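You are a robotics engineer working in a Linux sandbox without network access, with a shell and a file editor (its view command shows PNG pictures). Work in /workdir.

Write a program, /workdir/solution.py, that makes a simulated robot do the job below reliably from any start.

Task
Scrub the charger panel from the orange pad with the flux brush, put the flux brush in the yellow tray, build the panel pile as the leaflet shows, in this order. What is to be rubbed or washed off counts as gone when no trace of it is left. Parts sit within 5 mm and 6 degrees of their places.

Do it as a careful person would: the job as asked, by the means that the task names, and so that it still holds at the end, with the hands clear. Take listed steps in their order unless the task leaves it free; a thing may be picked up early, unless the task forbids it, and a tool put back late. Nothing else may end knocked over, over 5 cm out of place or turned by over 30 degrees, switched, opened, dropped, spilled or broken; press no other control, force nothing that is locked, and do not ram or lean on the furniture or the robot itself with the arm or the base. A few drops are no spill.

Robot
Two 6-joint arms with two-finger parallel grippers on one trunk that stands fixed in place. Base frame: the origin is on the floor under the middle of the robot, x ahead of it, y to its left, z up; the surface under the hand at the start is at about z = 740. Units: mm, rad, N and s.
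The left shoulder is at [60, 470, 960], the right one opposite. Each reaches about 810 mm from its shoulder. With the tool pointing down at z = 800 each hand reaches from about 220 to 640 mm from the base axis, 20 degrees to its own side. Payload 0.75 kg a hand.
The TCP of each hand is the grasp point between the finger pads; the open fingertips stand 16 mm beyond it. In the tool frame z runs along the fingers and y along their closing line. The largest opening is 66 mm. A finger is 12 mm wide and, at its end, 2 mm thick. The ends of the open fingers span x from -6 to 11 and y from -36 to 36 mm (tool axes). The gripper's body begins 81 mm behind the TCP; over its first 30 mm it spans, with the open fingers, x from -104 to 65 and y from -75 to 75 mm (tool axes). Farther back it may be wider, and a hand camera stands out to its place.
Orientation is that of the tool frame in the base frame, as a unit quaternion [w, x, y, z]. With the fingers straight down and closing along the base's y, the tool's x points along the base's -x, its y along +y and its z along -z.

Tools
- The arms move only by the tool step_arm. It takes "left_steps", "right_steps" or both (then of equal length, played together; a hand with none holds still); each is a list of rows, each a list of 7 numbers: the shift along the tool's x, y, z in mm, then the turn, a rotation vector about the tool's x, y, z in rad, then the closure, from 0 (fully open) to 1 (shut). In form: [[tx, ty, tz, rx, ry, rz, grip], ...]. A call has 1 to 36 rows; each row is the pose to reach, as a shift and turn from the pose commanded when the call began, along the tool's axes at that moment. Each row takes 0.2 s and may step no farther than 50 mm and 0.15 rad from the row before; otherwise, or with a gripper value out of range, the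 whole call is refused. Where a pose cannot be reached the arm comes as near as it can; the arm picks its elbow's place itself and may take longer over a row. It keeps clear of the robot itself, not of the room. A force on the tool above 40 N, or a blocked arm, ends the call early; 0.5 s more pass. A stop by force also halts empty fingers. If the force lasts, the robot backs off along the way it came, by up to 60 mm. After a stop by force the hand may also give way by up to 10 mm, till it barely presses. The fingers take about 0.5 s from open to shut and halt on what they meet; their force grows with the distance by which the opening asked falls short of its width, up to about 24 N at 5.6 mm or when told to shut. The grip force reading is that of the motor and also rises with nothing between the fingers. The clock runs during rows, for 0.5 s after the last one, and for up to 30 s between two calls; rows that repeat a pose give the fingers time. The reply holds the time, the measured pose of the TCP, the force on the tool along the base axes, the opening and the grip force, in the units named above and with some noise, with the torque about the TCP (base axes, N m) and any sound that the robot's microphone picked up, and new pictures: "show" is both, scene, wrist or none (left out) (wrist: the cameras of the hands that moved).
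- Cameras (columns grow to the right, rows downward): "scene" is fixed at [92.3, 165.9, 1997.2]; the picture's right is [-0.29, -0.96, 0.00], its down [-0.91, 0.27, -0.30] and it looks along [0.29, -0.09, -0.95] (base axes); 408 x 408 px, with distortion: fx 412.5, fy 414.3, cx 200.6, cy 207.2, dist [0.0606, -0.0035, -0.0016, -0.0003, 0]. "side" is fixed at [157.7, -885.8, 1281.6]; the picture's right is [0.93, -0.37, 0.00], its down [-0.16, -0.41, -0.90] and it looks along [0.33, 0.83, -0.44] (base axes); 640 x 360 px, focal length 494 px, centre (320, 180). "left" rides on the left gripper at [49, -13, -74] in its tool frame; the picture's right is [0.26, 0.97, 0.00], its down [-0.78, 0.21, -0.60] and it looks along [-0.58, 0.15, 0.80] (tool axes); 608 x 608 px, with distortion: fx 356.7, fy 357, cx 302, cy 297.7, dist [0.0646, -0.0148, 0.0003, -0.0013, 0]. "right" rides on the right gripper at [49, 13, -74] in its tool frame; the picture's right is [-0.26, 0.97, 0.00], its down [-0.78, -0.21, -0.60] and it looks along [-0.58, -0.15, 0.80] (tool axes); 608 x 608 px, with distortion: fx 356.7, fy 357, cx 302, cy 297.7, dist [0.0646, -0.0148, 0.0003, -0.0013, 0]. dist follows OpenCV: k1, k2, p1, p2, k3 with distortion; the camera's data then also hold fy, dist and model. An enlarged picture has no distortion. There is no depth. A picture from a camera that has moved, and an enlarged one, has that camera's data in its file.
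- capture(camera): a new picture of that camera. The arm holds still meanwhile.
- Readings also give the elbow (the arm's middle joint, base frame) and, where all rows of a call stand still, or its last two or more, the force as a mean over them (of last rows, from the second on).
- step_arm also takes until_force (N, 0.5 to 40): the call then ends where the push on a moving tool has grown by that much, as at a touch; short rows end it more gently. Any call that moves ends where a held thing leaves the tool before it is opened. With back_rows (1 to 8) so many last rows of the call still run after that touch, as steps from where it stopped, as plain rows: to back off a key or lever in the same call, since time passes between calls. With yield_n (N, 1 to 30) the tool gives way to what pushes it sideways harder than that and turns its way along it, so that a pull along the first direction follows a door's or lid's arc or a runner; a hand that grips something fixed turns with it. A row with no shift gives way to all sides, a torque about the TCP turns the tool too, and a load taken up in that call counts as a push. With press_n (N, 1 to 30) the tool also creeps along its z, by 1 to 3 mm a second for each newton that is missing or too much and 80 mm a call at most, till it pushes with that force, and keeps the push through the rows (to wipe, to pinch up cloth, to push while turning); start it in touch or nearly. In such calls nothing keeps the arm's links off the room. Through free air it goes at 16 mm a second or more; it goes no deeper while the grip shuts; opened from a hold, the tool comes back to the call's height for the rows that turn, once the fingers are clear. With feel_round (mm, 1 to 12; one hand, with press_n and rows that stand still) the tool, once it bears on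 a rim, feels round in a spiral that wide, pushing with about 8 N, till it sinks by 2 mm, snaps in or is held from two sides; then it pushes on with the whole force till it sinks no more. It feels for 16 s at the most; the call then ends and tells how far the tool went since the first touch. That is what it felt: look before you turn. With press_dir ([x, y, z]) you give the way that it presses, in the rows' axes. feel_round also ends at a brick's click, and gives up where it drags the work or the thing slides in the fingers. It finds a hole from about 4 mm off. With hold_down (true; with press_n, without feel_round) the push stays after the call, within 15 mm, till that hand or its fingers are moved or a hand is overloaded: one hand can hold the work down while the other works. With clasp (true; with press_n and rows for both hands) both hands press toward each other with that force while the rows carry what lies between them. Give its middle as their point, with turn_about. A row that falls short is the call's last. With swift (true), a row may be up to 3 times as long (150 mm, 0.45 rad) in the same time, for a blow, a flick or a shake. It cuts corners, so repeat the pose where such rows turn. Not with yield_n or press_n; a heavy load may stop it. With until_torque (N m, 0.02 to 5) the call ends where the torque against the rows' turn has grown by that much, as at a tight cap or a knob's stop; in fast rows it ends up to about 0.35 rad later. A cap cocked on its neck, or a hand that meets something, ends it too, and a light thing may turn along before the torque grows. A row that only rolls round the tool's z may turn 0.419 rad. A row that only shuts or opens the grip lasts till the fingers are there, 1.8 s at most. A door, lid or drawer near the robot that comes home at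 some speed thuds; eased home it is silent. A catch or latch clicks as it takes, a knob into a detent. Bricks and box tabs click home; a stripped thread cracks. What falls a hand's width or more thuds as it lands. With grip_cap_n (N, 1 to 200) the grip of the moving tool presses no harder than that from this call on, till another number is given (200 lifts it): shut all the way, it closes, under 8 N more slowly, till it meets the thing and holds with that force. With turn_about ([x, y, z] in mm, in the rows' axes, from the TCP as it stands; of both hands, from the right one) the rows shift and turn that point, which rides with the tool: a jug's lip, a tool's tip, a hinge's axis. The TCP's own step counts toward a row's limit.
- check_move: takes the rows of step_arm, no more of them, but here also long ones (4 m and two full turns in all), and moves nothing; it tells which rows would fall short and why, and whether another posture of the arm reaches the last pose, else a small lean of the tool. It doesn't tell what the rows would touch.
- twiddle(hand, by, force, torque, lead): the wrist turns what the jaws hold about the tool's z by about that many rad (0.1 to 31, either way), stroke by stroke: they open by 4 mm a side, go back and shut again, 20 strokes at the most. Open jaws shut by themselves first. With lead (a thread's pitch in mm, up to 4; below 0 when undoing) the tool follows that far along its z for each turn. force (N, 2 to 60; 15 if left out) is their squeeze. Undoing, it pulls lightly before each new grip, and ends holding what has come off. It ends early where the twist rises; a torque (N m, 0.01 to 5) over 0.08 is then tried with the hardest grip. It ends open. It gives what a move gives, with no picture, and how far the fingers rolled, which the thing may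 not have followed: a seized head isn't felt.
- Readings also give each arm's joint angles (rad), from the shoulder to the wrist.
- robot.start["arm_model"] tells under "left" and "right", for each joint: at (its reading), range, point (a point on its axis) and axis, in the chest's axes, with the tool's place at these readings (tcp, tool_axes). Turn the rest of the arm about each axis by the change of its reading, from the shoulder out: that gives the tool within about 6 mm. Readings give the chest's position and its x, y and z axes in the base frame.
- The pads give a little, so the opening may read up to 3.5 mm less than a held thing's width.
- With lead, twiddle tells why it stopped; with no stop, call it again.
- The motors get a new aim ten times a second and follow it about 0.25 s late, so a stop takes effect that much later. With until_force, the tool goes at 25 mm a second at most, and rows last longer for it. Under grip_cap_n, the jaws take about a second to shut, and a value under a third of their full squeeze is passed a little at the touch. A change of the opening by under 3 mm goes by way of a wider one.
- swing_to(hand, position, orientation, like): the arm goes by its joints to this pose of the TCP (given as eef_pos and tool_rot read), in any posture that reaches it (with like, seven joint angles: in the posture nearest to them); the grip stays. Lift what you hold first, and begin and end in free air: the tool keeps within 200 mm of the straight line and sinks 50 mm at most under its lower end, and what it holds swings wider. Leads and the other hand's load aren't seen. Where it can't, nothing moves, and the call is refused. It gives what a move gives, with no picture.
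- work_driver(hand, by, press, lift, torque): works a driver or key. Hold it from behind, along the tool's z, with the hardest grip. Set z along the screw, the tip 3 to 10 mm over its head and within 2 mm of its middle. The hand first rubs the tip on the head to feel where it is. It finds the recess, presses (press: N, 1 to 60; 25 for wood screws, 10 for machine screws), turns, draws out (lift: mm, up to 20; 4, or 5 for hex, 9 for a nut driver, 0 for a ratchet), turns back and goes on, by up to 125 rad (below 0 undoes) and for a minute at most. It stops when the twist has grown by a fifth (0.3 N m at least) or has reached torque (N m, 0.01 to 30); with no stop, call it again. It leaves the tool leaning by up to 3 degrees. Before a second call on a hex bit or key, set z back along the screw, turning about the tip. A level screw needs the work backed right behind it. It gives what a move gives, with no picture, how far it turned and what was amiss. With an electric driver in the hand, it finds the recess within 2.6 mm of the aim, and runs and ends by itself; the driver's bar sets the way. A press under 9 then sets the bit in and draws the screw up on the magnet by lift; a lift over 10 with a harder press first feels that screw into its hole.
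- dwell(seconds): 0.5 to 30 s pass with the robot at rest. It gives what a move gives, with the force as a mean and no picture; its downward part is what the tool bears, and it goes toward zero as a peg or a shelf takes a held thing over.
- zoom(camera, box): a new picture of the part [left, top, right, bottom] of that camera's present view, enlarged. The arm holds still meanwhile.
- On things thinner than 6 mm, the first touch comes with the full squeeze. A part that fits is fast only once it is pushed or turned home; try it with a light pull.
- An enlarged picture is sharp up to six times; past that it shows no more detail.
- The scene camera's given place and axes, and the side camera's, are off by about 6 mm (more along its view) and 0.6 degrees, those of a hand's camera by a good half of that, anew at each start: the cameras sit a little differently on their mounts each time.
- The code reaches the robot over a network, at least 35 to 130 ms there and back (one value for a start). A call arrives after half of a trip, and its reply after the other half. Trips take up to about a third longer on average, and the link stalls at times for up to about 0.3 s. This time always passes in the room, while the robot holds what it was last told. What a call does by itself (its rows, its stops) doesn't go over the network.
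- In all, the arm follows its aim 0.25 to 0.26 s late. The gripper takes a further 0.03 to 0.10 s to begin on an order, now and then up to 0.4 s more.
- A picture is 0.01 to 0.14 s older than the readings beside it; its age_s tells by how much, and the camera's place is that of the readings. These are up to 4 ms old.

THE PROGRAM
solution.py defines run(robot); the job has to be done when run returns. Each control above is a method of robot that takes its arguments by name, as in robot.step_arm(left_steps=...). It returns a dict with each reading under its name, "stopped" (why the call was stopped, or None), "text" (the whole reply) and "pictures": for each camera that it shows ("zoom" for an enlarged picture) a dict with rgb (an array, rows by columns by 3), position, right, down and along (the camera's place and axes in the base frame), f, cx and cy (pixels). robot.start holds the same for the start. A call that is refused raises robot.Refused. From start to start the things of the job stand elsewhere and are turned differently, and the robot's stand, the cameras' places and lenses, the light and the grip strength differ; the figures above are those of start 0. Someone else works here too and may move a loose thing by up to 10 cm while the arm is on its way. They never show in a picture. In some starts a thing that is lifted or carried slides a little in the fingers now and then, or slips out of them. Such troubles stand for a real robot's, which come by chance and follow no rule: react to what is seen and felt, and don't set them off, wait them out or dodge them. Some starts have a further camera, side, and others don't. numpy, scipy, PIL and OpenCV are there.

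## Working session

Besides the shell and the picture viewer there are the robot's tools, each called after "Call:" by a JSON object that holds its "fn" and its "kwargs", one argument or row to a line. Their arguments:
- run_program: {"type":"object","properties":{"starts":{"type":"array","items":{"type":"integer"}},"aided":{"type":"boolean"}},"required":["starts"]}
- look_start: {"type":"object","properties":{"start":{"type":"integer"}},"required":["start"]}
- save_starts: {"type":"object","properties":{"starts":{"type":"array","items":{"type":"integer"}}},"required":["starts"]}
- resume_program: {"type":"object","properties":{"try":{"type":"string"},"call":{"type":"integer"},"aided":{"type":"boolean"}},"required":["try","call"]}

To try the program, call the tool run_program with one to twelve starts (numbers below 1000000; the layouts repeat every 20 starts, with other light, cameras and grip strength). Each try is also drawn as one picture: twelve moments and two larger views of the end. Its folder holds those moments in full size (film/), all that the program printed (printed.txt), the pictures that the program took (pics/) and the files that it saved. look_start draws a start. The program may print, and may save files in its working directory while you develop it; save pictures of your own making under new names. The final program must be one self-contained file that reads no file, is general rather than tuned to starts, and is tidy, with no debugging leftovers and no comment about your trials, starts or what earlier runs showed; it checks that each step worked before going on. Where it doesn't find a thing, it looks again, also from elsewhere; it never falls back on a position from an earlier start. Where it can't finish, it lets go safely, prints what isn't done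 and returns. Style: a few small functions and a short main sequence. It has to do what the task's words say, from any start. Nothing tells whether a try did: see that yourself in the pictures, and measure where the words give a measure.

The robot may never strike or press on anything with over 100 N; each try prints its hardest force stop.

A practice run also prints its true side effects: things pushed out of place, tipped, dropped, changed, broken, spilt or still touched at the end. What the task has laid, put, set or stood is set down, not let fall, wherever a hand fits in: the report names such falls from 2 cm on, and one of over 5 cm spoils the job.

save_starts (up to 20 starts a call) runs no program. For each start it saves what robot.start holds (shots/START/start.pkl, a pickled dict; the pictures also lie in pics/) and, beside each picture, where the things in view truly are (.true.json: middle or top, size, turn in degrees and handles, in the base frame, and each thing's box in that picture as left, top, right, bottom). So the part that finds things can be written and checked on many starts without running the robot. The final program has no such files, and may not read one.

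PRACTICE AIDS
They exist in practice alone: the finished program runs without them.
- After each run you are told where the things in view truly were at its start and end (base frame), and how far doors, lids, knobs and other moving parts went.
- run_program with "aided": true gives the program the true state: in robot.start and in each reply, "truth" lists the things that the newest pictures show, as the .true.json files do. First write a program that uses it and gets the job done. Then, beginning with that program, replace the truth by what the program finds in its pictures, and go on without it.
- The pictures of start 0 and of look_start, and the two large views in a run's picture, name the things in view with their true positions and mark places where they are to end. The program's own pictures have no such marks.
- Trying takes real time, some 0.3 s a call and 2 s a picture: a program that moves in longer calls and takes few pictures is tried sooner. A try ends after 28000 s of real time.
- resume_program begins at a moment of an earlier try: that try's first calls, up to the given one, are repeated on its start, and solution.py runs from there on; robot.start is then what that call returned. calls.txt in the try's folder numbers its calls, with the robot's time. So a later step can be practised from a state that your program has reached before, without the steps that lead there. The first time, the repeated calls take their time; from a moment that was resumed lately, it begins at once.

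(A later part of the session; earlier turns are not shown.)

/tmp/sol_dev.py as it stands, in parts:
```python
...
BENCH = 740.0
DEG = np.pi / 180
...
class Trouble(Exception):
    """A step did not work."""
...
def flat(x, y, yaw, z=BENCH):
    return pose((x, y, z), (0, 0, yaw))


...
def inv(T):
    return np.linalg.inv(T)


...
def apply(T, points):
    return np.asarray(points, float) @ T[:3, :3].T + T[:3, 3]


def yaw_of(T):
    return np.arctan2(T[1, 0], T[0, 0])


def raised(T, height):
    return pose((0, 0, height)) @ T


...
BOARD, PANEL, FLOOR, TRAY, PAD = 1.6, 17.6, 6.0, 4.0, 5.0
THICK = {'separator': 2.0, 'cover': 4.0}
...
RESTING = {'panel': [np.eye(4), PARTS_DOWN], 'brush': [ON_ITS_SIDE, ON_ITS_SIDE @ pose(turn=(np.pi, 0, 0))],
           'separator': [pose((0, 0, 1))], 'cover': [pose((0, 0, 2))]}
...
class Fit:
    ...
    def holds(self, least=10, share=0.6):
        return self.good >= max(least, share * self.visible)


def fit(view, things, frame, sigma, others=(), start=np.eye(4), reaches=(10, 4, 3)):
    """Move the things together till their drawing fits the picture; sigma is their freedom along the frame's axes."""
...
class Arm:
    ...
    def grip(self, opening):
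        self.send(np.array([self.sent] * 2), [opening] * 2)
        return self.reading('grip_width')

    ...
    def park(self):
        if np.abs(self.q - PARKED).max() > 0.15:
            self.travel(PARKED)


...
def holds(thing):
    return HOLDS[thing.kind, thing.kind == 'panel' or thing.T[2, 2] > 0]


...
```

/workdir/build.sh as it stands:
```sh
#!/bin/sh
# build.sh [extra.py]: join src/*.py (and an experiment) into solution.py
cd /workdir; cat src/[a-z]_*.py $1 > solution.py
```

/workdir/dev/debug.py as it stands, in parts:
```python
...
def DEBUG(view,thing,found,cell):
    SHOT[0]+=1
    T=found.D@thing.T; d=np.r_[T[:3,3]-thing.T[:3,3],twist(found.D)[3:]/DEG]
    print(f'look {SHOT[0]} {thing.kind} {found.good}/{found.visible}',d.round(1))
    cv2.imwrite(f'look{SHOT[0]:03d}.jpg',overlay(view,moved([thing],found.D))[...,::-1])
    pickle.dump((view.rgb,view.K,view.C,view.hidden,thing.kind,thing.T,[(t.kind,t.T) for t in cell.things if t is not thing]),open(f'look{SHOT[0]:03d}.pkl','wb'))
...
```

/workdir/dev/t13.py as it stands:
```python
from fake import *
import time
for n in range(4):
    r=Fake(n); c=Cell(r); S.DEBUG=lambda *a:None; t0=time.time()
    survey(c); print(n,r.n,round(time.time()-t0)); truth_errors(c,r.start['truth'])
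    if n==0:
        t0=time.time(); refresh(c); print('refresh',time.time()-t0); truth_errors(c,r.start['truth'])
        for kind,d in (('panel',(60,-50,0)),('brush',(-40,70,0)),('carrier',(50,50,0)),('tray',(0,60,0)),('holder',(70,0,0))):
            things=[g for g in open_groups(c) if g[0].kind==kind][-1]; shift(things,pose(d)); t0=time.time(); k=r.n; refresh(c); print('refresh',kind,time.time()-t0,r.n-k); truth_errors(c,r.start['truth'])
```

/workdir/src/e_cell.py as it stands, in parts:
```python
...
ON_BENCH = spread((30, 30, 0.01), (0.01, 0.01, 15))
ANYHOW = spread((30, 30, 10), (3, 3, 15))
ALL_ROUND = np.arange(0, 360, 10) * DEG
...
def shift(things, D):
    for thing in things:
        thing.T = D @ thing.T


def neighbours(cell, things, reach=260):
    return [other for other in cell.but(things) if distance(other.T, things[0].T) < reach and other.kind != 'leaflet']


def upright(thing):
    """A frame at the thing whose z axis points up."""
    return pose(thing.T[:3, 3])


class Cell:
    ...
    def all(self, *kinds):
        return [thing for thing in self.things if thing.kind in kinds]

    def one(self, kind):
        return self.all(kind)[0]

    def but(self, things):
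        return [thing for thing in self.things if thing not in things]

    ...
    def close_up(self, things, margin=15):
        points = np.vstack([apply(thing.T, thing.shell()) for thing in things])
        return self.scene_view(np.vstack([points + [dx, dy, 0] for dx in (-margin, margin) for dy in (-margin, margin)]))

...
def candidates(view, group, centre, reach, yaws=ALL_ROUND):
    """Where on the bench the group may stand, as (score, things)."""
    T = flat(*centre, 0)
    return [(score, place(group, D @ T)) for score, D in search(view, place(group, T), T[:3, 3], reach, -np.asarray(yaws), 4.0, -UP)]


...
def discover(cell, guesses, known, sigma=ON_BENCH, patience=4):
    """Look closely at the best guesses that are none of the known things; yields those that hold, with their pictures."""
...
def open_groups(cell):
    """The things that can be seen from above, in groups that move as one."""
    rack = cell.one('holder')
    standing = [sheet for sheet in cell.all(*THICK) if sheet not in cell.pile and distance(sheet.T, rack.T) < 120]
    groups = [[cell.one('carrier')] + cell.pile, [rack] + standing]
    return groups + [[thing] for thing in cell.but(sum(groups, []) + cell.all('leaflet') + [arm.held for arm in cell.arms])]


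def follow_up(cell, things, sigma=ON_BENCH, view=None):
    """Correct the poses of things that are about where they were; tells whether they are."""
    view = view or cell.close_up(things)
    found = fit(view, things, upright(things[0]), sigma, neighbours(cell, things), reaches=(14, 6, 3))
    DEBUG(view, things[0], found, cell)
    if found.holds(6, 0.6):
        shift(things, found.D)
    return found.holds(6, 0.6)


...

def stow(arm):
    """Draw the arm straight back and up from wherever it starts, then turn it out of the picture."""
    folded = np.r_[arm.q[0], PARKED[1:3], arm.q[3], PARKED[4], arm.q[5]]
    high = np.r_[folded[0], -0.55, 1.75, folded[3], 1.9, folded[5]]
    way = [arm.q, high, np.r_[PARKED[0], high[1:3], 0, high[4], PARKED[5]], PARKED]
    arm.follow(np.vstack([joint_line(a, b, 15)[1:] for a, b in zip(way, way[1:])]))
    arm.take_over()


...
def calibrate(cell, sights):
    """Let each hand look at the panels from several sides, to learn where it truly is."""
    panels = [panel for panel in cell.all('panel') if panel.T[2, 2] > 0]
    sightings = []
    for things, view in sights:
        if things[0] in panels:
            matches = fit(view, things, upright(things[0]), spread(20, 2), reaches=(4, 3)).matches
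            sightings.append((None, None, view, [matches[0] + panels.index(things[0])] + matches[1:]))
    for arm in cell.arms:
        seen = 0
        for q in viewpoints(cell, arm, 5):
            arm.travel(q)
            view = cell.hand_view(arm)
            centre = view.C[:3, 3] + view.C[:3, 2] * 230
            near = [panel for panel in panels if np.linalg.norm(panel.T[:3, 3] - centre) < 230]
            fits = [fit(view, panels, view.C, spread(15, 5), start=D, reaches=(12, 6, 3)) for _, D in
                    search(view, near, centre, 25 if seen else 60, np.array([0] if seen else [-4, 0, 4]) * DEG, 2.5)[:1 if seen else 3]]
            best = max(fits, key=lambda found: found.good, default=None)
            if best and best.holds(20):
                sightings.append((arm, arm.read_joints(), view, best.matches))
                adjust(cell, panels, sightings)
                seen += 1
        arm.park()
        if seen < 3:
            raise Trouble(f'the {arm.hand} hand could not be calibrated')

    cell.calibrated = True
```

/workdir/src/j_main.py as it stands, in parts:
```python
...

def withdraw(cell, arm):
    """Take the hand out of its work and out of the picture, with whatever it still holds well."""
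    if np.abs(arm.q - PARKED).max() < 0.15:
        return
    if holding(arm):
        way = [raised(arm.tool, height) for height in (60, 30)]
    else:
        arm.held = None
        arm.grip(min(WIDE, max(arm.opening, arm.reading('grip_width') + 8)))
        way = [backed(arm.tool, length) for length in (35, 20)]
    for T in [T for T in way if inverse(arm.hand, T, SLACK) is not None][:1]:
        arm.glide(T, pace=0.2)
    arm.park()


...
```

```bash
cd /workdir; python - <<'EOF'
def sub(path, old, new):
    s=open(path).read(); assert s.count(old)==1, (path, old, s.count(old)); open(path,'w').write(s.replace(old,new))
def cut(path, start, end, new):
    s=open(path).read(); i=s.index(start); j=s.index(end,i) if end else len(s); open(path,'w').write(s[:i]+new+s[j:])
e='src/e_cell.py'
cut(e,'def follow_up','def stow','''def follow_up(cell, things, view=None):
    """Correct the poses of things that are about where they were; tells whether they are."""
    view = view or cell.close_up(things)
    found = fit(view, things, upright(things[0]), ON_BENCH, neighbours(cell, things), reaches=(14, 6, 3))
    DEBUG(view, things[0], found, cell)
    if found.holds(6, 0.6):
        shift(things, found.D)
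    return found.holds(6, 0.6)


def ground(cell, T):
    """How high above the bench a thing comes to lie here."""
    if np.all(np.abs(apply(inv(cell.one('carrier').T), T[:3, 3])[:2]) < 100):
        return max([FLOOR] + [sheet.T[2, 3] - BENCH + 1 for sheet in cell.pile if sheet.kind in THICK])
    return PAD * np.all(np.abs(apply(inv(cell.one('pad').T), T[:3, 3])[:2]) < (95, 50))


def find_again(cell, things):
    """Search for things that were moved or have fallen: first near their last place, then all over the bench."""
    first, yaw = things[0], yaw_of(things[0].T)
    known = [thing for thing in cell.but(things) if thing not in cell.pile[:len(cell.pile) // 3 * 3]]
    for centre, reach, yaws, sigma in ((first.T[:2, 3], 130, yaw + np.arange(-30, 31, 5) * DEG, ON_BENCH),
                                       ((480, 0), 560, ALL_ROUND, ON_BENCH), ((480, 0), 560, ALL_ROUND, ANYHOW)):
        overview = cell.overview()
        if first.kind in RESTING:
            guesses = [guess for way in RESTING[first.kind] for height in {0, PAD, ground(cell, cell.one('carrier').T)}
                       for guess in candidates(overview, [(first.kind, raised(way, height))], centre, reach, yaws)
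                       if ground(cell, guess[1][0].T) == height]
        else:
            foot = inv(flat(*first.T[:2, 3], yaw))
            guesses = candidates(overview, [(thing.kind, foot @ thing.T) for thing in things], centre, reach, yaws)
        for found, _ in discover(cell, guesses, known, sigma):
            return shift(things, found[0].T @ inv(first.T))
    raise Trouble(f'the {first.kind} was not found again')


def refresh(cell):
    """Look at everything anew."""
    lost = [things for things in open_groups(cell) if not follow_up(cell, things)]
    for things in sorted(lost, key=lambda things: things[0].kind in RESTING):
        find_again(cell, things)


''')
j='src/j_main.py'
sub(j,"""        arm.held = None
        arm.grip(min""","""        forget(arm)
        arm.grip(min""")
sub(j,"""                arm.park()
            arm.held = None
""","""                arm.park()
            forget(arm)
""")
sub(j,'def withdraw','''def forget(arm):
    """What has slipped out of the fingers is first looked for where it was taken."""
    if arm.held:
        arm.held.T, arm.held = arm.came_from, None


def withdraw''')
EOF
cd dev; OMP_NUM_THREADS=1 python t13.py | cut -c1-330
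```

```text
0 12 17
carr [-8.4 -2.7] 0.4; tray [-7.  -3.7] -179.8; pad [-7.4 -2.8] -179.1; pane [-7.9 -2.7] -0.5; pane [-7.7 -2.5] 0.4; pane [-7.9 -2.4] -0.0; pane [-7.6 -2.4] 0.6; pane [-7.3 -3.3] 0.4; pane [-6.9 -3.7] 0.4; brus [-8.5 -4.3] -0.1; sepa [-8.3 -1.8] -0.1; sepa [-7.8 -1.9] -0.1; cove [-8.2 -1.8] -0.1
refresh 5.14730167388916
carr [-8.4 -2.7] 0.4; tray [-7.1 -3.8] -179.7; pad [-7.4 -2.6] -179.9; pane [-8.  -2.7] -0.0; pane [-7.7 -2.5] 0.4; pane [-7.9 -2.4] -0.0; pane [-7.7 -2.4] 0.6; pane [-7.3 -3.3] 0.4; pane [-6.9 -3.7] 0.5; brus [-8.5 -4.3] -0.2; sepa [-8.2 -1.8] -0.1; sepa [-7.8 -1.9] -0.1; cove [-8.2 -1.8] -0.1
refresh panel 7.444682598114014 13
carr [-8.4 -2.6] 0.4; tray [-7.  -3.7] -179.8; pad [-7.3 -2.6] -180.0; pane [-8.  -2.7] -0.0; pane [-7.7 -2.5] 0.4; pane [-7.9 -2.4] -0.0; pane [-7.7 -2.4] 0.6; pane [-7.3 -3.3] 0.4; pane [-6.9 -3.7] 0.5; brus [-8.5 -4.3] -0.2; sepa [-8.2 -1.8] -0.1; sepa [-7.7 -1.9] -0.1; cove [-8.2 -1.8] -0.1
refresh brush 6.348707675933838 13
carr [-8.4 -2.7] 0.4; tray [-7.1 -3.8] -179.7; pad [-7.3 -2.6] -180.0; pane [-8.  -2.7] -0.0; pane [-7.7 -2.5] 0.4; pane [-7.9 -2.4] -0.0; pane [-7.7 -2.4] 0.6; pane [-7.3 -3.3] 0.4; pane [-6.9 -3.7] 0.5; brus [-8.5 -4.3] -0.2; sepa [-8.2 -1.8] -0.1; sepa [-7.7 -1.9] -0.1; cove [-8.1 -1.8] -0.1
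refresh carrier 6.077749729156494 13
carr [-8.4 -2.7] 0.4; tray [-7.  -3.6] -179.8; pad [-7.3 -2.6] -180.0; pane [-8.  -2.7] -0.0; pane [-7.7 -2.4] 0.4; pane [-7.9 -2.4] -0.0; pane [-7.7 -2.3] 0.6; pane [-7.3 -3.3] 0.4; pane [-6.9 -3.7] 0.5; brus [-8.5 -4.3] -0.2; sepa [-8.1 -1.6] -0.1; sepa [-7.6 -1.7] -0.1; cove [-8.  -1.6] -0.1
refresh tray 5.771526575088501 13
carr [-8.4 -2.6] 0.4; tray [-7.  -3.6] -179.8; pad [-7.3 -2.6] -180.0; pane [-8.  -2.7] -0.0; pane [-7.7 -2.5] 0.4; pane [-7.9 -2.4] -0.0; pane [-7.7 -2.4] 0.6; pane [-7.3 -3.3] 0.5; pane [-6.9 -3.7] 0.5; brus [-8.5 -4.4] -0.2; sepa [-8.1 -1.6] -0.2; sepa [-7.6 -1.6] -0.2; cove [-8.  -1.6] -0.2
refresh holder 6.240703821182251 13
carr [-8.4 -2.6] 0.4; tray [-7.  -3.6] -179.8; pad [-7.3 -2.6] -180.0; pane [-8.  -2.7] -0.0; pane [-7.8 -2.5] 0.4; pane [-7.9 -2.4] -0.0; pane [-7.7 -2.4] 0.6; pane [-7.3 -3.3] 0.5; pane [-6.9 -3.7] 0.5; brus [-8.5 -4.3] -0.2; sepa [-8.  -1.6] -0.2; sepa [-7.5 -1.6] -0.2; cove [-7.9 -1.6] -0.2
1 12 16
carr [ 4.3 -7.9] -0.4; tray [ 5.7 -7.5] 179.7; pad [ 6.2 -7.7] -179.1; pane [ 5.7 -7.7] -0.5; pane [ 5.7 -9.6] 0.0; pane [ 5.7 -7.5] -0.1; pane [ 5.4 -9.6] -0.3; pane [  6.4 -10. ] -0.4; pane [ 5.  -7.7] 0.5; brus [ 5.3 -7.3] -0.1; sepa [  5.8 -11.1] 0.4; sepa [  5.5 -10.6] 0.4; cove [  4.7 -11.2] 0.4
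2 12 16
carr [-19.9   2.5] 0.7; pad [-18.1   0.3] -178.4; pane [-18.4   0.4] 0.2; pane [-20.2   0.4] 0.8; pane [-21.5   2.2] 0.2; pane [-16.4   1.7] 1.0; pane [-21.3   1.1] 0.4; pane [-16.8   3.6] 0.3; brus [-16.4   0.1] -0.2; hold [-23.1   1. ] 0.5; sepa [-22.    1.1] 0.5; sepa [-22.8   0.9] 0.5; cove [-23.    0.8] 0.5; leaf [-46.8   2
3 12 16
carr [15.7  3.7] -0.3; pad [16.2  3.3] -179.5; pane [15.6  3.3] -0.4; pane [15.3  3.3] -0.0; pane [15.8  3.2] -0.2; pane [16.1  4.3] 0.5; pane [16.4  1.8] 0.4; pane [15.5  4.3] -0.3; brus [16.7  4. ] 0.1; hold [13.8  0.9] -0.0; sepa [14.8  0.8] -0.0; sepa [13.8  0.8] -0.0; cove [13.8  0.9] -0.0
```

```bash
cd /workdir; ./build.sh dev/debug.py; python -c "import ast;ast.parse(open('solution.py').read())"
```

```text
(no output)
```

Call:
{"fn": "run_program", "kwargs": {
  "starts": [0],
  "aided": true
}}

```text
start 0: the program ran to its end; ended at 981 s after 549 calls; force stops 0; side effects: pile panel is still touched; picture: runs/022_start0/film.png
truly, at the start (base frame, mm): flux brush middle [371.0, -242.0, 747.0], turned 96.0 degrees; charger panel middle [389.0, 37.0, 754.0], turned 95.0 degrees; yellow tray top [585.0, -382.0, 744.0], turned -83.0 degrees; panel carrier middle [575.0, 34.0, 778.0], turned -89.0 degrees; charger panel middle [477.0, -185.0, 749.0], turned 85.0 degrees; charger panel middle [608.0, -192.0, 749.0], turned -86.0 degrees; separator sheet middle [588.0, 379.0, 838.0], turned -2.0 degrees; charger panel middle [375.0, 246.0, 749.0], turned 67.0 degrees; charger panel middle [509.0, 246.0, 749.0], turned -88.0 degrees; separator sheet middle [589.0, 419.0, 838.0], turned -2.0 degrees; charger panel middle [647.0, 261.0, 749.0], turned -106.0 degrees; cardboard cover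 middle [591.0, 462.0, 838.0], turned -2.0 degrees; orange pad middle [389.0, 37.0, 742.0], turned -87.0 degrees; yellow tray middle [585.0, -382.0, 750.0], turned -83.0 degrees
truly, at the end (base frame, mm): flux brush middle [585.0, -380.0, 751.0], turned -175.0 degrees; charger panel middle [621.0, 36.0, 796.0], turned -88.0 degrees; yellow tray top [585.0, -382.0, 744.0], turned -83.0 degrees; panel carrier middle [575.0, 34.0, 778.0], turned -89.0 degrees; charger panel middle [532.0, 36.0, 843.0], turned -88.0 degrees; charger panel middle [528.0, 34.0, 775.0], turned -89.0 degrees; separator sheet middle [574.0, 33.0, 765.0], turned -89.0 degrees; charger panel middle [621.0, 35.0, 775.0], turned -88.0 degrees; charger panel middle [621.0, 36.0, 755.0], turned -89.0 degrees; separator sheet middle [574.0, 33.0, 785.0], turned -89.0 degrees; charger panel middle [530.0, 32.0, 755.0], turned -89.0 degrees; cardboard cover middle [591.0, 462.0, 838.0], turned -2.0 degrees; orange pad middle [390.0, 38.0, 742.0], turned -87.0 degrees; leaflet middle [835.0, -74.0, 873.0], turned -95.0 degrees; sheet holder middle [590.0, 422.0, 762.0], turned -92.0 degrees
truly, parts that move: bottom left small parts cabinet drawer slides from 0 (shut) to 125 (open) mm: 0 at the start, 0 to 0 on the way, 0 at the end; bottom second small parts cabinet drawer slides from 0 (shut) to 125 (open) mm: 0 at the start, 0 to 0 on the way, 0 at the end; bottom right small parts cabinet drawer slides from 0 (shut) to 125 (open) mm: 0 at the start, 0 to 0 on the way, 0 at the end
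.52 -0.    0.   -0.    0.15]
   TRUE carrier [575.0, 34.0, 778.0] -89.0 [('char', [-1.2, 46.0, 56.0], 1.0, 0), ('char', [0.2, -44.0, 56.0], 0.0, 0), ('char', [-0.8, -47.0, 35.0], 0.0, 0), ('sepa', [1.0, -1.0, 25.0], 0.0, 180), ('char', [-0.2, 46.0, 35.0], 1.0, 0), ('char', [-1.2, 46.0, 15.0], 0.0, 0), ('sepa', [1.0, -1.0, 45.0], 0.0, 180), ('char', [1.2, -45.0, 15.0], 0.0, 0)]
next move [534.3  35.8 785.2   0.   -0.   -1.5] ['left', (6, array([[  0.  ,   0.41,  -0.91],
       [-14.7 , -14.76,  21.54]])), '']
look 134 panel 73/74 [-1.4  0.6  0.6  0.3 -0.1  0.1]
look 135 panel 48/50 [ 0.4 -0.7  0.9 -0.1 -0.8 -0.2]
at hold t=916 off [ 0.6  0.1  0.7 -0.4 -0.   0.2] F [1.3, -2.0, 3.9]
width 22.8
look 136 panel 36/41 [ 0.5  0.6 -0.5  0.  -0.1  0.2]
look 137 carrier 15/15 [-1.5  0.6  5.  -0.5 -0.2  0. ]
look 138 carrier 0/0 [0. 0. 0. 0. 0. 0.]
Trouble: the carrier is not where it was.
look 139 carrier 177/177 [-0.1  0.  -0.   0.  -0.   0. ]
look 140 holder 41/46 [-0. -0. -0.  0.  0.  0.]
look 141 tray 26/28 [-0.  0. -0.  0.  0. -0.]
look 142 pad 28/28 [ 0. -0. -0.  0.  0. -0.]
look 143 brush 43/44 [-0.1  0.  -0.  -0.   0.  -0. ]
look 144 carrier 17/17 [-1.1  0.7  4.8 -0.5 -0.2 -0.1]
look 145 carrier 0/0 [0. 0. 0. 0. 0. 0.]
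Trouble: the carrier is not where it was.
look 146 carrier 177/177 [-0.  0. -0.  0. -0. -0.]
look 147 holder 41/46 [-0.  0. -0.  0.  0.  0.]
look 148 tray 26/28 [ 0. -0. -0.  0.  0. -0.]
look 149 pad 28/28 [-0. -0. -0.  0.  0. -0.]
look 150 brush 43/44 [ 0.1 -0.  -0.  -0.   0.   0. ]
look 151 carrier 17/17 [-1.2  0.7  5.  -0.5 -0.2 -0.1]
look 152 carrier 0/0 [0. 0. 0. 0. 0. 0.]
Trouble: the carrier is not where it was.
look 153 carrier 177/177 [ 0.  0. -0.  0. -0. -0.]
look 154 holder 41/46 [ 0.  0. -0.  0.  0. -0.]
look 155 tray 26/28 [ 0.  0. -0.  0.  0.  0.]
look 156 pad 28/28 [ 0.  0. -0.  0.  0. -0.]
look 157 brush 43/44 [-0.1  0.  -0.  -0.   0.  -0. ]
look 158 carrier 17/17 [-1.1  0.6  4.8 -0.5 -0.2 -0.1]
look 159 carrier 0/0 [0. 0. 0. 0. 0. 0.]
Trouble: the carrier is not where it was.
look 160 carrier 177/177 [-0. -0. -0.  0. -0.  0.]
look 161 holder 41/46 [-0.  0. -0.  0.  0.  0.]
look 162 tray 26/28 [-0.  0. -0.  0.  0.  0.]
look 163 pad 28/28 [-0. -0. -0.  0.  0.  0.]
look 164 brush 44/44 [ 0.1 -0.  -0.  -0.   0.   0. ]
look 165 carrier 17/17 [-1.1  0.7  4.8 -0.5 -0.3 -0.1]
look 166 carrier 0/0 [0. 0. 0. 0. 0. 0.]
Trouble: the carrier is not where it was.
Not done: laying part 8 of the pile (panel); laying part 9 of the pile (cover)
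```

Call:
{"fn": "run_program", "kwargs": {
  "starts": [2],
  "aided": true
}}

```text
start 2: the program ran to its end; ended at 378 s after 190 calls; force stops 1, the hardest at 41 N; side effects: none; picture: runs/023_start2/film.png
truly, at the start (base frame, mm): flux brush middle [251.0, -192.0, 747.0], turned 90.0 degrees; charger panel middle [286.0, 70.0, 754.0], turned 94.0 degrees; yellow tray top [493.0, -335.0, 744.0], turned -90.0 degrees; panel carrier middle [480.0, 93.0, 778.0], turned -96.0 degrees; charger panel middle [390.0, -156.0, 749.0], turned -88.0 degrees; charger panel middle [563.0, -167.0, 749.0], turned -85.0 degrees; separator sheet middle [547.0, 447.0, 838.0], turned 5.0 degrees; charger panel middle [275.0, 306.0, 749.0], turned -102.0 degrees; charger panel middle [419.0, 322.0, 749.0], turned -104.0 degrees; separator sheet middle [544.0, 487.0, 838.0], turned 5.0 degrees; charger panel middle [565.0, 318.0, 749.0], turned -82.0 degrees; cardboard cover middle [540.0, 530.0, 838.0], turned 5.0 degrees; orange pad middle [286.0, 70.0, 742.0], turned -88.0 degrees; sheet holder middle [544.0, 490.0, 762.0], turned -85.0 degrees; leaflet middle [749.0, 123.0, 873.0], turned -87.0 degrees
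truly, at the end (base frame, mm): flux brush middle [259.0, -196.0, 747.0], turned 87.0 degrees; charger panel middle [286.0, 70.0, 754.0], turned 94.0 degrees; yellow tray top [493.0, -335.0, 744.0], turned -90.0 degrees; panel carrier middle [480.0, 93.0, 778.0], turned -96.0 degrees; charger panel middle [390.0, -156.0, 749.0], turned -88.0 degrees; charger panel middle [563.0, -167.0, 749.0], turned -85.0 degrees; separator sheet middle [547.0, 447.0, 838.0], turned 5.0 degrees; charger panel middle [275.0, 306.0, 749.0], turned -102.0 degrees; charger panel middle [419.0, 322.0, 749.0], turned -104.0 degrees; separator sheet middle [544.0, 487.0, 838.0], turned 5.0 degrees; charger panel middle [565.0, 318.0, 749.0], turned -82.0 degrees; cardboard cover middle [540.0, 530.0, 838.0], turned 5.0 degrees
truly, parts that move: bottom left small parts cabinet drawer slides from 0 (shut) to 125 (open) mm: 0 at the start, 0 to 0 on the way, 0 at the end; bottom second small parts cabinet drawer slides from 0 (shut) to 125 (open) mm: 0 at the start, 0 to 0 on the way, 0 at the end; bottom right small parts cabinet drawer slides from 0 (shut) to 125 (open) mm: 0 at the start, 0 to 0 on the way, 0 at the end; bottom third small parts cabinet drawer slides from 0 (shut) to 125 (open) mm: 0 at the start, 0 to 0 on the way, 0 at the end; third right small parts cabinet drawer slides from 0 (shut) to 125 (open) mm: 0 at the start, 0 to 0 on the way, 0 at the end
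0. -0.]
look 38 panel 55/75 [ 0. -0. -0. -0.  0.  0.]
look 39 panel 91/91 [-0.  0. -0. -0.  0. -0.]
look 40 panel 91/91 [ 0. -0. -0. -0. -0.  0.]
look 41 panel 91/91 [-0. -0.  0.  0.  0.  0.]
look 42 panel 91/91 [-0.  0. -0. -0.  0. -0.]
look 43 panel 91/91 [ 0.  0.  0.  0. -0.  0.]
look 44 brush 44/44 [-3.6 -3.6 -0.   0.  -0.   0.1]
brush 58.59237189290639 right 1.7453292519943295
look 45 brush 22/22 [ 1.5  3.   2.4 -0.3  0.1 -0. ]
look 46 brush 16/22 [ 1.4 -0.3 -2.   0.6 -0.3  0.4]
at hold t=329 off [-0.5 -0.1  4.1  0.2  0.2 -0.7] F [-9.3, -11.0, 27.9]
Trouble: the fingers did not get down beside the brush.
look 47 carrier 46/46 [-0. -0.  0.  0. -0.  0.]
look 48 holder 69/90 [-0.  0. -0.  0.  0.  0.]
look 49 tray 27/27 [-0. -0. -0.  0.  0. -0.]
look 50 pad 28/28 [-0. -0. -0. -0.  0. -0.]
look 51 panel 56/75 [-0.  0. -0. -0.  0. -0.]
look 52 panel 91/91 [ 0.  0. -0. -0.  0.  0.]
look 53 panel 91/91 [-0.  0. -0. -0. -0. -0.]
look 54 panel 91/91 [ 0.  0.  0.  0.  0. -0.]
look 55 panel 91/91 [-0.  0. -0. -0.  0.  0.]
look 56 panel 91/91 [-0. -0.  0.  0. -0. -0.]
look 57 brush 44/44 [-2.9 -2.6 -0.   0.  -0.  -0.3]
brush 59.26763284648257 right 1.7453292519943295
look 58 brush 22/22 [ 2.3  2.8  1.4 -0.4  0.2  0. ]
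look 59 brush 16/20 [ 2.1  2.1 -3.1  0.6  0.1 -0.6]
at hold t=366 off [-0.  -0.5  5.7  0.  -0.1 -0.5] F [-9.9, -14.4, 31.0]
Trouble: the fingers did not get down beside the brush.
Trouble: the right arm stopped: stopped in row 1 (right hand): the force on the tool passed its limit at 41 N (the readings are from after the stop); the commanded pose is now the measured one.
look 60 carrier 46/46 [ 0.  0.  0.  0. -0. -0.]
look 61 holder 69/90 [ 0.  0. -0.  0.  0.  0.]
look 62 tray 27/27 [-0.  0. -0.  0.  0.  0.]
look 63 pad 28/28 [ 0.  0. -0. -0.  0.  0.]
look 64 panel 56/75 [-0. -0. -0. -0.  0. -0.]
look 65 panel 91/91 [-0. -0. -0. -0.  0. -0.]
look 66 panel 91/91 [ 0. -0. -0. -0. -0.  0.]
look 67 panel 91/91 [-0. -0.  0.  0.  0.  0.]
look 68 panel 91/91 [ 0. -0. -0. -0.  0.  0.]
look 69 panel 91/91 [ 0.  0.  0.  0. -0.  0.]
look 70 brush 44/44 [-4.1 -5.1 -0.   0.  -0.   0.6]
Not done: scrubbing the panel; putting the brush in the tray; laying part 1 of the pile (panel); laying part 2 of the pile (panel); laying part 3 of the pile (separator); laying part 4 of the pile (panel); laying part 5 of the pile (panel); laying part 6 of the pile (separator); laying part 7 of the pile (panel); laying part 8 of the pile (panel); laying part 9 of the pile (cover)
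```

```bash
cd /workdir; grep ===== runs/02[23]*/printed.txt
```

```text
runs/022_start0/printed.txt:===== step 0 t=0.0 calls=0 cpu=1 wall=14:42:52
runs/022_start0/printed.txt:===== step 1 t=126.0 calls=45 cpu=37 wall=14:45:42
runs/022_start0/printed.txt:===== step 2 t=267.8 calls=107 cpu=48 wall=14:50:03
runs/022_start0/printed.txt:===== step 3 t=291.0 calls=119 cpu=50 wall=14:50:38
runs/022_start0/printed.txt:===== step 4 t=333.6 calls=145 cpu=54 wall=14:51:37
runs/022_start0/printed.txt:===== step 5 t=369.7 calls=165 cpu=58 wall=14:52:25
runs/022_start0/printed.txt:===== step 6 t=408.6 calls=188 cpu=61 wall=14:53:26
runs/022_start0/printed.txt:===== step 7 t=451.7 calls=214 cpu=65 wall=14:54:39
runs/022_start0/printed.txt:===== step 8 t=545.6 calls=272 cpu=76 wall=14:57:22
runs/022_start0/printed.txt:===== step 9 t=586.9 calls=296 cpu=78 wall=14:58:31
runs/022_start0/printed.txt:===== step 10 t=760.7 calls=408 cpu=97 wall=15:03:33
runs/023_start2/printed.txt:===== step 0 t=0.0 calls=0 cpu=0 wall=15:10:42
runs/023_start2/printed.txt:===== step 1 t=106.3 calls=45 cpu=31 wall=15:13:27
```

```bash
cd /workdir; sed -n '/step 1 /,/step 4 /p' runs/022_start0/printed.txt | cut -c1-200; echo ......; sed -n '/step 7 /,/step 8 /p;/step 9 /,/step 10 /p' runs/022_start0/printed.txt | cut -c1-200 | grep -v '^down\|^look.*\(holder\|tray\|pad\|brush\)'
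```

```text
===== step 1 t=126.0 calls=45 cpu=37 wall=14:45:42
brush 19.49065850398866 right 3.490658503988659
look 12 brush 25/25 [-0.2  0.6 -0.5 -0.5  0.3  1. ]
look 13 brush 14/23 [ 0.7 -0.4 -0.3 -0.1  0.2  0.6]
at hold t=142 off [ 0.6  0.2  0.9  0.1 -0.1 -0.2] F [2.1, -0.2, 4.5]
width 10.9
patch -41 [73.8   6.46  8.57]
look 14 panel 53/73 [ 1.  -0.5 -4.9  0.7  0.7  0.9]
look 15 panel 13/20 [ 1.1  0.5  0.7 -0.1  1.5  0.8]
touch 1 t=154 off [-0.1  0.6  1.6  0.3 -0.8  0.3] F [-4.6, -6.0, 8.1]
touch 3 t=155 off [ 0.8  1.1  4.3  0.4 -0.9  0.2] F [-5.5, -5.5, 7.8]
scrubbed t=166 off [ 1.3 -0.   2.6  0.3 -0.5 -0.2] F [-4.9, -7.8, 7.7]
patch 0 [73.8   6.46  8.57]
look 16 panel 41/63 [ 1.  -0.4 -4.8  0.3  0.2  1. ]
touch 1 t=174 off [-0.1  0.8  1.7  0.4 -0.4  0.2] F [-3.9, -5.1, 7.0]
touch 3 t=175 off [ 1.4  2.5  4.8  0.7 -0.6  0.1] F [-5.1, -7.8, 8.6]
scrubbed t=186 off [ 2.2 -0.2  2.4  0.4 -0.5  0.1] F [-5.2, -7.3, 6.4]
patch 41 [73.8   6.46  8.57]
look 17 panel 27/41 [ 0.9 -0.2 -4.1  0.3 -0.   1. ]
touch 1 t=191 off [-0.3  1.1  2.2  0.3 -0.5  0.3] F [-6.4, -9.4, 6.5]
scrubbed t=203 off [ 2.7  0.1  3.3  0.6 -0.5 -0.3] F [-4.4, -9.3, 7.1]
look 18 panel 58/83 [-0.   0.1 -0.   0.   0.   1. ]
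haze [np.float64(0.044407010078430176), np.float64(0.020657435059547424), np.float64(0.01670551300048828)]
patch -41 [73.8   6.46  8.57]
look 19 panel 50/73 [ 1.4 -0.5 -5.7  0.7  0.5 -0. ]
look 20 panel 14/21 [ 1.9  1.8 -2.8  0.1  0.5  0. ]
touch 1 t=219 off [ 0.5  0.7  2.   0.1 -0.6  0.5] F [-6.3, -5.2, 8.2]
touch 3 t=220 off [ 0.5  2.   4.4  0.6 -0.8  0.3] F [-3.4, -2.7, 8.9]
scrubbed t=231 off [ 2.9  0.4  2.7  0.2 -0.4 -0.1] F [-5.6, -7.5, 7.3]
patch 0 [73.8   6.46  8.57]
look 21 panel 39/61 [ 1.3 -0.4 -5.5  0.2  0.  -0. ]
touch 1 t=236 off [ 0.5  0.6  1.7 -0.1 -0.5  0.3] F [-5.7, -6.5, 6.8]
touch 3 t=238 off [ 1.   0.5  3.4  0.3 -0.5  0.3] F [0.7, -0.4, 7.4]
scrubbed t=249 off [ 2.   0.1  3.8  0.3 -0.5  0.3] F [-6.5, -9.0, 8.1]
patch 41 [73.8   6.46  8.57]
look 22 panel 26/42 [ 1.  -0.3 -3.9 -0.  -0.   0. ]
touch 1 t=254 off [-0.2 -0.   1.2  0.1 -0.4 -0. ] F [-5.3, -8.9, 6.6]
touch 3 t=255 off [ 0.1  1.7  4.4  0.5 -0.5  0.2] F [-6.4, -7.4, 7.4]
scrubbed t=267 off [ 1.4  0.5  2.6  0.4 -0.5  0.2] F [-5.5, -9.1, 6.5]
===== step 2 t=267.8 calls=107 cpu=48 wall=14:50:03
look 23 tray 21/21 [ 3.5 -3.5 -7.8  1.9  0.8 -0.2]
look 24 tray 8/8 [ 5.1 -0.5 -0.5  0.   0.1  0.4]
over goal t=280 off [-1.  -0.  -0.5 -0.1  0.2 -0. ] F [-12.7, -1.8, 3.4]
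at goal t=281 off [-0.2  0.1  1.  -0.   0.2  0. ] F [-21.4, -1.7, 4.6]
look 25 tray 26/28 [-0.   0.1 -0.   0.   0.   0.2]
look 26 brush 44/44 [-0.1  1.3 -0.  -0.   0.  -1.9]
===== step 3 t=291.0 calls=119 cpu=50 wall=14:50:38
next move [510.  248.6 740.    0.    0.   -1.5] ['left', (14, array([[  0.  ,   0.53,  -0.85],
       [-54.7 , -11.71,  23.57]])), '']
look 27 panel 75/76 [ 0.3 -1.9  1.4 -0.2 -0.1 -0.4]
look 28 panel 37/43 [-0.7  0.9 -0.5 -0.2  0.3 -0.1]
at hold t=304 off [ 1.5 -0.9  2.5 -0.2 -0.1  0. ] F [-6.7, 2.1, 6.4]
width 22.9
look 29 panel 23/28 [ 0.6 -0.9  0.5 -0.2 -0.7 -0.5]
look 30 carrier 23/23 [-0.4 -0.7 -0.3 -0.1  0.   0.5]
look 31 panel 20/28 [-0.1  0.  -0.3  0.3  0.3  0.2]
over goal t=322 off [ 0.2  0.7  0.2  0.2  0.1 -0. ] F [-13.6, 11.9, 2.7]
at goal t=324 off [ 0.6  0.6  1.7  0.1 -0.   0.1] F [-5.7, 5.6, 5.2]
look 32 carrier 46/46 [-0.  -0.1  0.  -0.  -0.   0.5]
look 33 panel 91/91 [ 1.2  0.8 -0.   0.  -0.   0.5]
off panel [-0.43  1.27 -0.   -0.    0.    0.03]
   TRUE carrier [575.0, 34.0, 778.0] -89.0 [('char', [-1.2, 46.0, 15.0], 0.0, 0)]
===== step 4 t=333.6 calls=145 cpu=54 wall=14:51:37
......
===== step 7 t=451.7 calls=214 cpu=65 wall=14:54:39
next move [ 613.6 -188.2  740.     0.     0.    -1.5] ['right', (10, array([[  0.  ,   0.53,  -0.85],
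       [ 25.3 , -15.95,  20.92]])), '']
look 54 panel 77/77 [-0.5 -0.1 -0.1 -0.2  0.1 -0. ]
look 55 panel 48/53 [ 0.4  0.1  0.3 -0.1 -0.3 -0.1]
at hold t=468 off [-0.   0.2  1.4  0.3 -0.3 -0.2] F [-6.8, -3.9, 4.8]
width 22.6
look 56 panel 38/45 [ 1.1 -1.3 -0.4  3.8 -0.4  0.1]
Trouble: the right arm cannot reach.
look 57 carrier 164/164 [-0.  0.  0.  0. -0.  0.]
look 61 panel 57/83 [ 0.   0.1 -0.   0.   0.   0.1]
look 62 panel 91/91 [ 0.  -0.1 -0.   0.  -0.   0.1]
look 64 panel 41/46 [-0.3 -0.1 -0.2 -0.4  0.2  0.1]
over goal t=492 off [ 0.3 -0.1  0.3  0.   0.1  0. ] F [-2.5, -0.9, -1.2]
at goal t=493 off [ 2.1  1.1  2.9  0.4 -0.7  0.2] F [0.1, -0.2, 4.0]
next move [ 613.5 -188.1  740.2   -0.    -0.    -1.5] ['right', (10, array([[  0.  ,   0.53,  -0.85],
       [ 25.3 , -15.95,  20.92]])), '']
look 65 panel 77/77 [2.3 1.9 0.5 0.2 0.3 0.4]
look 66 panel 49/53 [-0.2  0.4 -0.  -0.2 -0.3 -0. ]
at hold t=515 off [ 1.9  1.7  2.8  0.3 -0.5  0.2] F [-5.5, -4.2, 5.6]
width 17.4
look 67 panel 41/47 [ 0.5 -0.5 -0.5  0.2  0.1  0.1]
look 68 carrier 26/26 [-1.1  0.4  3.  -0.1 -0.1 -0.1]
look 69 panel 41/46 [ 0.1 -0.  -0.1  0.  -0.5  0.1]
over goal t=534 off [-0.1  1.4  0.1  0.3 -0.2  0.2] F [6.5, 8.6, -0.1]
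at goal t=535 off [-0.2  1.4  4.9  0.5 -0.2 -0.1] F [-2.1, -3.1, 2.2]
look 70 carrier 164/164 [-0.1  0.   0.   0.  -0.  -0. ]
look 71 panel 90/90 [-0.8  1.2 -0.   0.  -0.   0. ]
off panel [-1.21 -0.72  0.   -0.    0.    0.02]
   TRUE carrier [575.0, 34.0, 778.0] -89.0 [('char', [-0.8, -48.0, 35.0], 0.0, 0), ('sepa', [1.0, -2.0, 25.0], 0.0, 180), ('char', [-0.2, 46.0, 35.0], 1.0, 0), ('char', [-1.2, 46.0, 15.0], 0.0, 0), ('
===== step 8 t=545.6 calls=272 cpu=76 wall=14:57:22
===== step 9 t=586.9 calls=296 cpu=78 wall=14:58:31
next turn_over [391.7  39.8 762.6  -2.1  -2.3  -0. ] ['left', '', '', '', '', '']
turn left Pinch(point=(-7.5, -43, 0.8), inward=(0, np.int64(1), 0), span=86, depth=14, angle=0.0, side=-1) 35.0 [392.8   39.77 745.     0.     0.    -1.51] 29.999999999999996 29.999999999999996
look 78 panel 19/25 [ 0.3 -0.8 -2.7  0.1  0.1 -0.3]
look 79 panel 37/52 [0.5 0.1 0.4 0.1 0.1 0.1]
under t=599 off [-1.4 -0.1 -0.4 -0.  -0.  -0.3] F [-2.7, 8.1, 5.4]
snap 80
risen t=602 off [-2.6 -0.9 -0.4  0.2  0.  -0.1] F [-0.6, -2.9, -6.8]
snap 81
width 1.8
snap 82
look 84 panel 35/84 [ 0. -0.  0.  0.  0.  0.]
look 85 panel 35/84 [ 0. -0.  0.  0.  0.  0.]
above t=621 off [ 0.5  0.5  0.2  0.  -0.   0.2] F [1.8, -5.2, -2.1]
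last t=627 off [-0.5  0.5 -1.   0.2  0.1  0.1] F [-2.0, 7.8, 4.4]
snap 86
look 87 panel 87/91 [ 3.1 -0.6 -0.   0.   0.   0.2]
next move [395.9  39.1 745.    0.    0.   -1.5] ['left', (14, array([[  0.  ,   0.63,  -0.78],
       [-14.7 , -16.87,  20.14]])), '']
look 88 panel 71/74 [ 0.2  0.2 -1.1  0.1  0.9 -0.2]
look 89 panel 40/48 [-1.1  0.2  0.1 -0.  -0.7  0.1]
at hold t=654 off [ 0.1 -1.   1.5 -0.4 -0.2 -0.1] F [-2.6, 7.0, 5.7]
width 22.8
look 90 panel 44/46 [-0.  -0.1 -0.6  0.  -0.8 -0.2]
look 91 carrier 15/15 [-0.7  0.5  3.7 -0.3 -0.3  0.1]
look 92 panel 44/46 [-0.  -0.  -0.2  0.  -0.   0. ]
over goal t=671 off [ 0.2  0.2  1.   0.   0.  -0.2] F [3.4, -2.5, -0.6]
at goal t=672 off [ 1.1 -0.9  5.3 -0.1 -0.2 -0. ] F [-16.3, 17.8, 2.1]
look 93 carrier 86/86 [ 0.  -0.1 -0.   0.  -0.   0.1]
look 94 panel 91/91 [ 3.  -1.4 -0.   0.   0.   0.2]
off panel [ 1.49  2.9  -0.   -0.   -0.    0.14]
   TRUE carrier [575.0, 34.0, 778.0] -89.0 [('char', [0.8, 47.0, 56.0], 0.0, 0), ('char', [-0.8, -48.0, 35.0], 0.0, 0), ('sepa', [1.0, -2.0, 25.0], 0.0, 180), ('char', [-0.2, 46.0, 35.0], 1.0, 0), ('c
next move [625.5  37.7 785.2   0.   -0.   -1.5] ['left', (14, array([[  0.  ,   0.53,  -0.85],
       [-54.7 , -15.95,  20.92]])), '']
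look 95 panel 74/74 [-0.2  0.3  1.5  0.4 -1.1 -0. ]
look 96 panel 33/40 [-1.6 -0.9 -1.  -0.3  0.8 -0.2]
at hold t=696 off [ 0.3  0.3  1.8  0.  -0.2  0.1] F [-3.4, 3.6, 5.1]
width 22.7
look 97 panel 30/32 [ 1.3 -0.2  0.3 -0.  -0.5 -0.6]
look 98 carrier 12/12 [-0.  -0.3 -0.  -0.  -0.   0.2]
look 99 panel 30/32 [ 0. -0. -0. -0. -0. -0.]
over goal t=711 off [ 0.7 -0.6  0.5 -0.3 -0.2  0.1] F [9.1, -8.9, -2.0]
at goal t=712 off [ 0.5 -0.1  1.2 -0.  -0.2  0. ] F [-15.1, 13.7, 4.7]
look 100 carrier 86/86 [ 0.1 -0.  -0.   0.  -0.  -0. ]
look 101 panel 91/91 [ 3.3  1.7  0.   0.  -0.  -0.3]
off panel [-1.66  3.21 -0.   -0.   -0.   -0.29]
   TRUE carrier [575.0, 34.0, 778.0] -89.0 [('char', [-2.2, 47.0, 56.0], 0.0, 0), ('char', [-0.8, -47.0, 35.0], 0.0, 0), ('sepa', [1.0, -2.0, 25.0], 0.0, 180), ('char', [-0.2, 46.0, 35.0], 1.0, 0), ('
next move [625.8  40.8 785.2   0.   -0.   -1.5] ['left', (14, array([[  0.  ,   0.63,  -0.78],
       [-14.7 , -16.87,  20.14]])), '']
look 102 panel 74/74 [-0.9  0.2  1.1  0.4 -0.4 -0. ]
look 103 panel 46/48 [-0.9 -0.7  0.7 -0.4  0.7 -0.2]
at hold t=733 off [ 0.8 -0.6  0.9 -0.2 -0.1 -0.2] F [-13.3, 13.5, 5.8]
width 22.9
look 104 panel 45/47 [ 1.5  0.4 -0.4 -0.1 -1.3 -0.2]
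look 105 carrier 15/15 [-1.   0.5  3.9 -0.4 -0.2  0. ]
look 106 panel 44/47 [ 0.1 -0.  -0.1 -0.1  0.  -0.1]
over goal t=749 off [ 0.4 -0.1  2.3  0.1 -0.  -0. ] F [17.3, -18.5, -5.3]
at goal t=751 off [-0.1  0.8  0.4  0.1  0.   0.3] F [-15.0, 16.5, 4.3]
look 107 carrier 86/86 [ 0.  -0.1 -0.   0.  -0.   0. ]
look 108 panel 91/91 [ 2.1  0.4  0.   0.  -0.   0.5]
off panel [-0.42  2.16 -0.   -0.   -0.    0.49]
   TRUE carrier [575.0, 34.0, 778.0] -89.0 [('char', [-1.2, 46.0, 56.0], 1.0, 0), ('char', [-0.8, -47.0, 35.0], 0.0, 0), ('sepa', [1.0, -1.0, 25.0], 0.0, 180), ('char', [-0.2, 46.0, 35.0], 1.0, 0), ('
===== step 10 t=760.7 calls=408 cpu=97 wall=15:03:33
```

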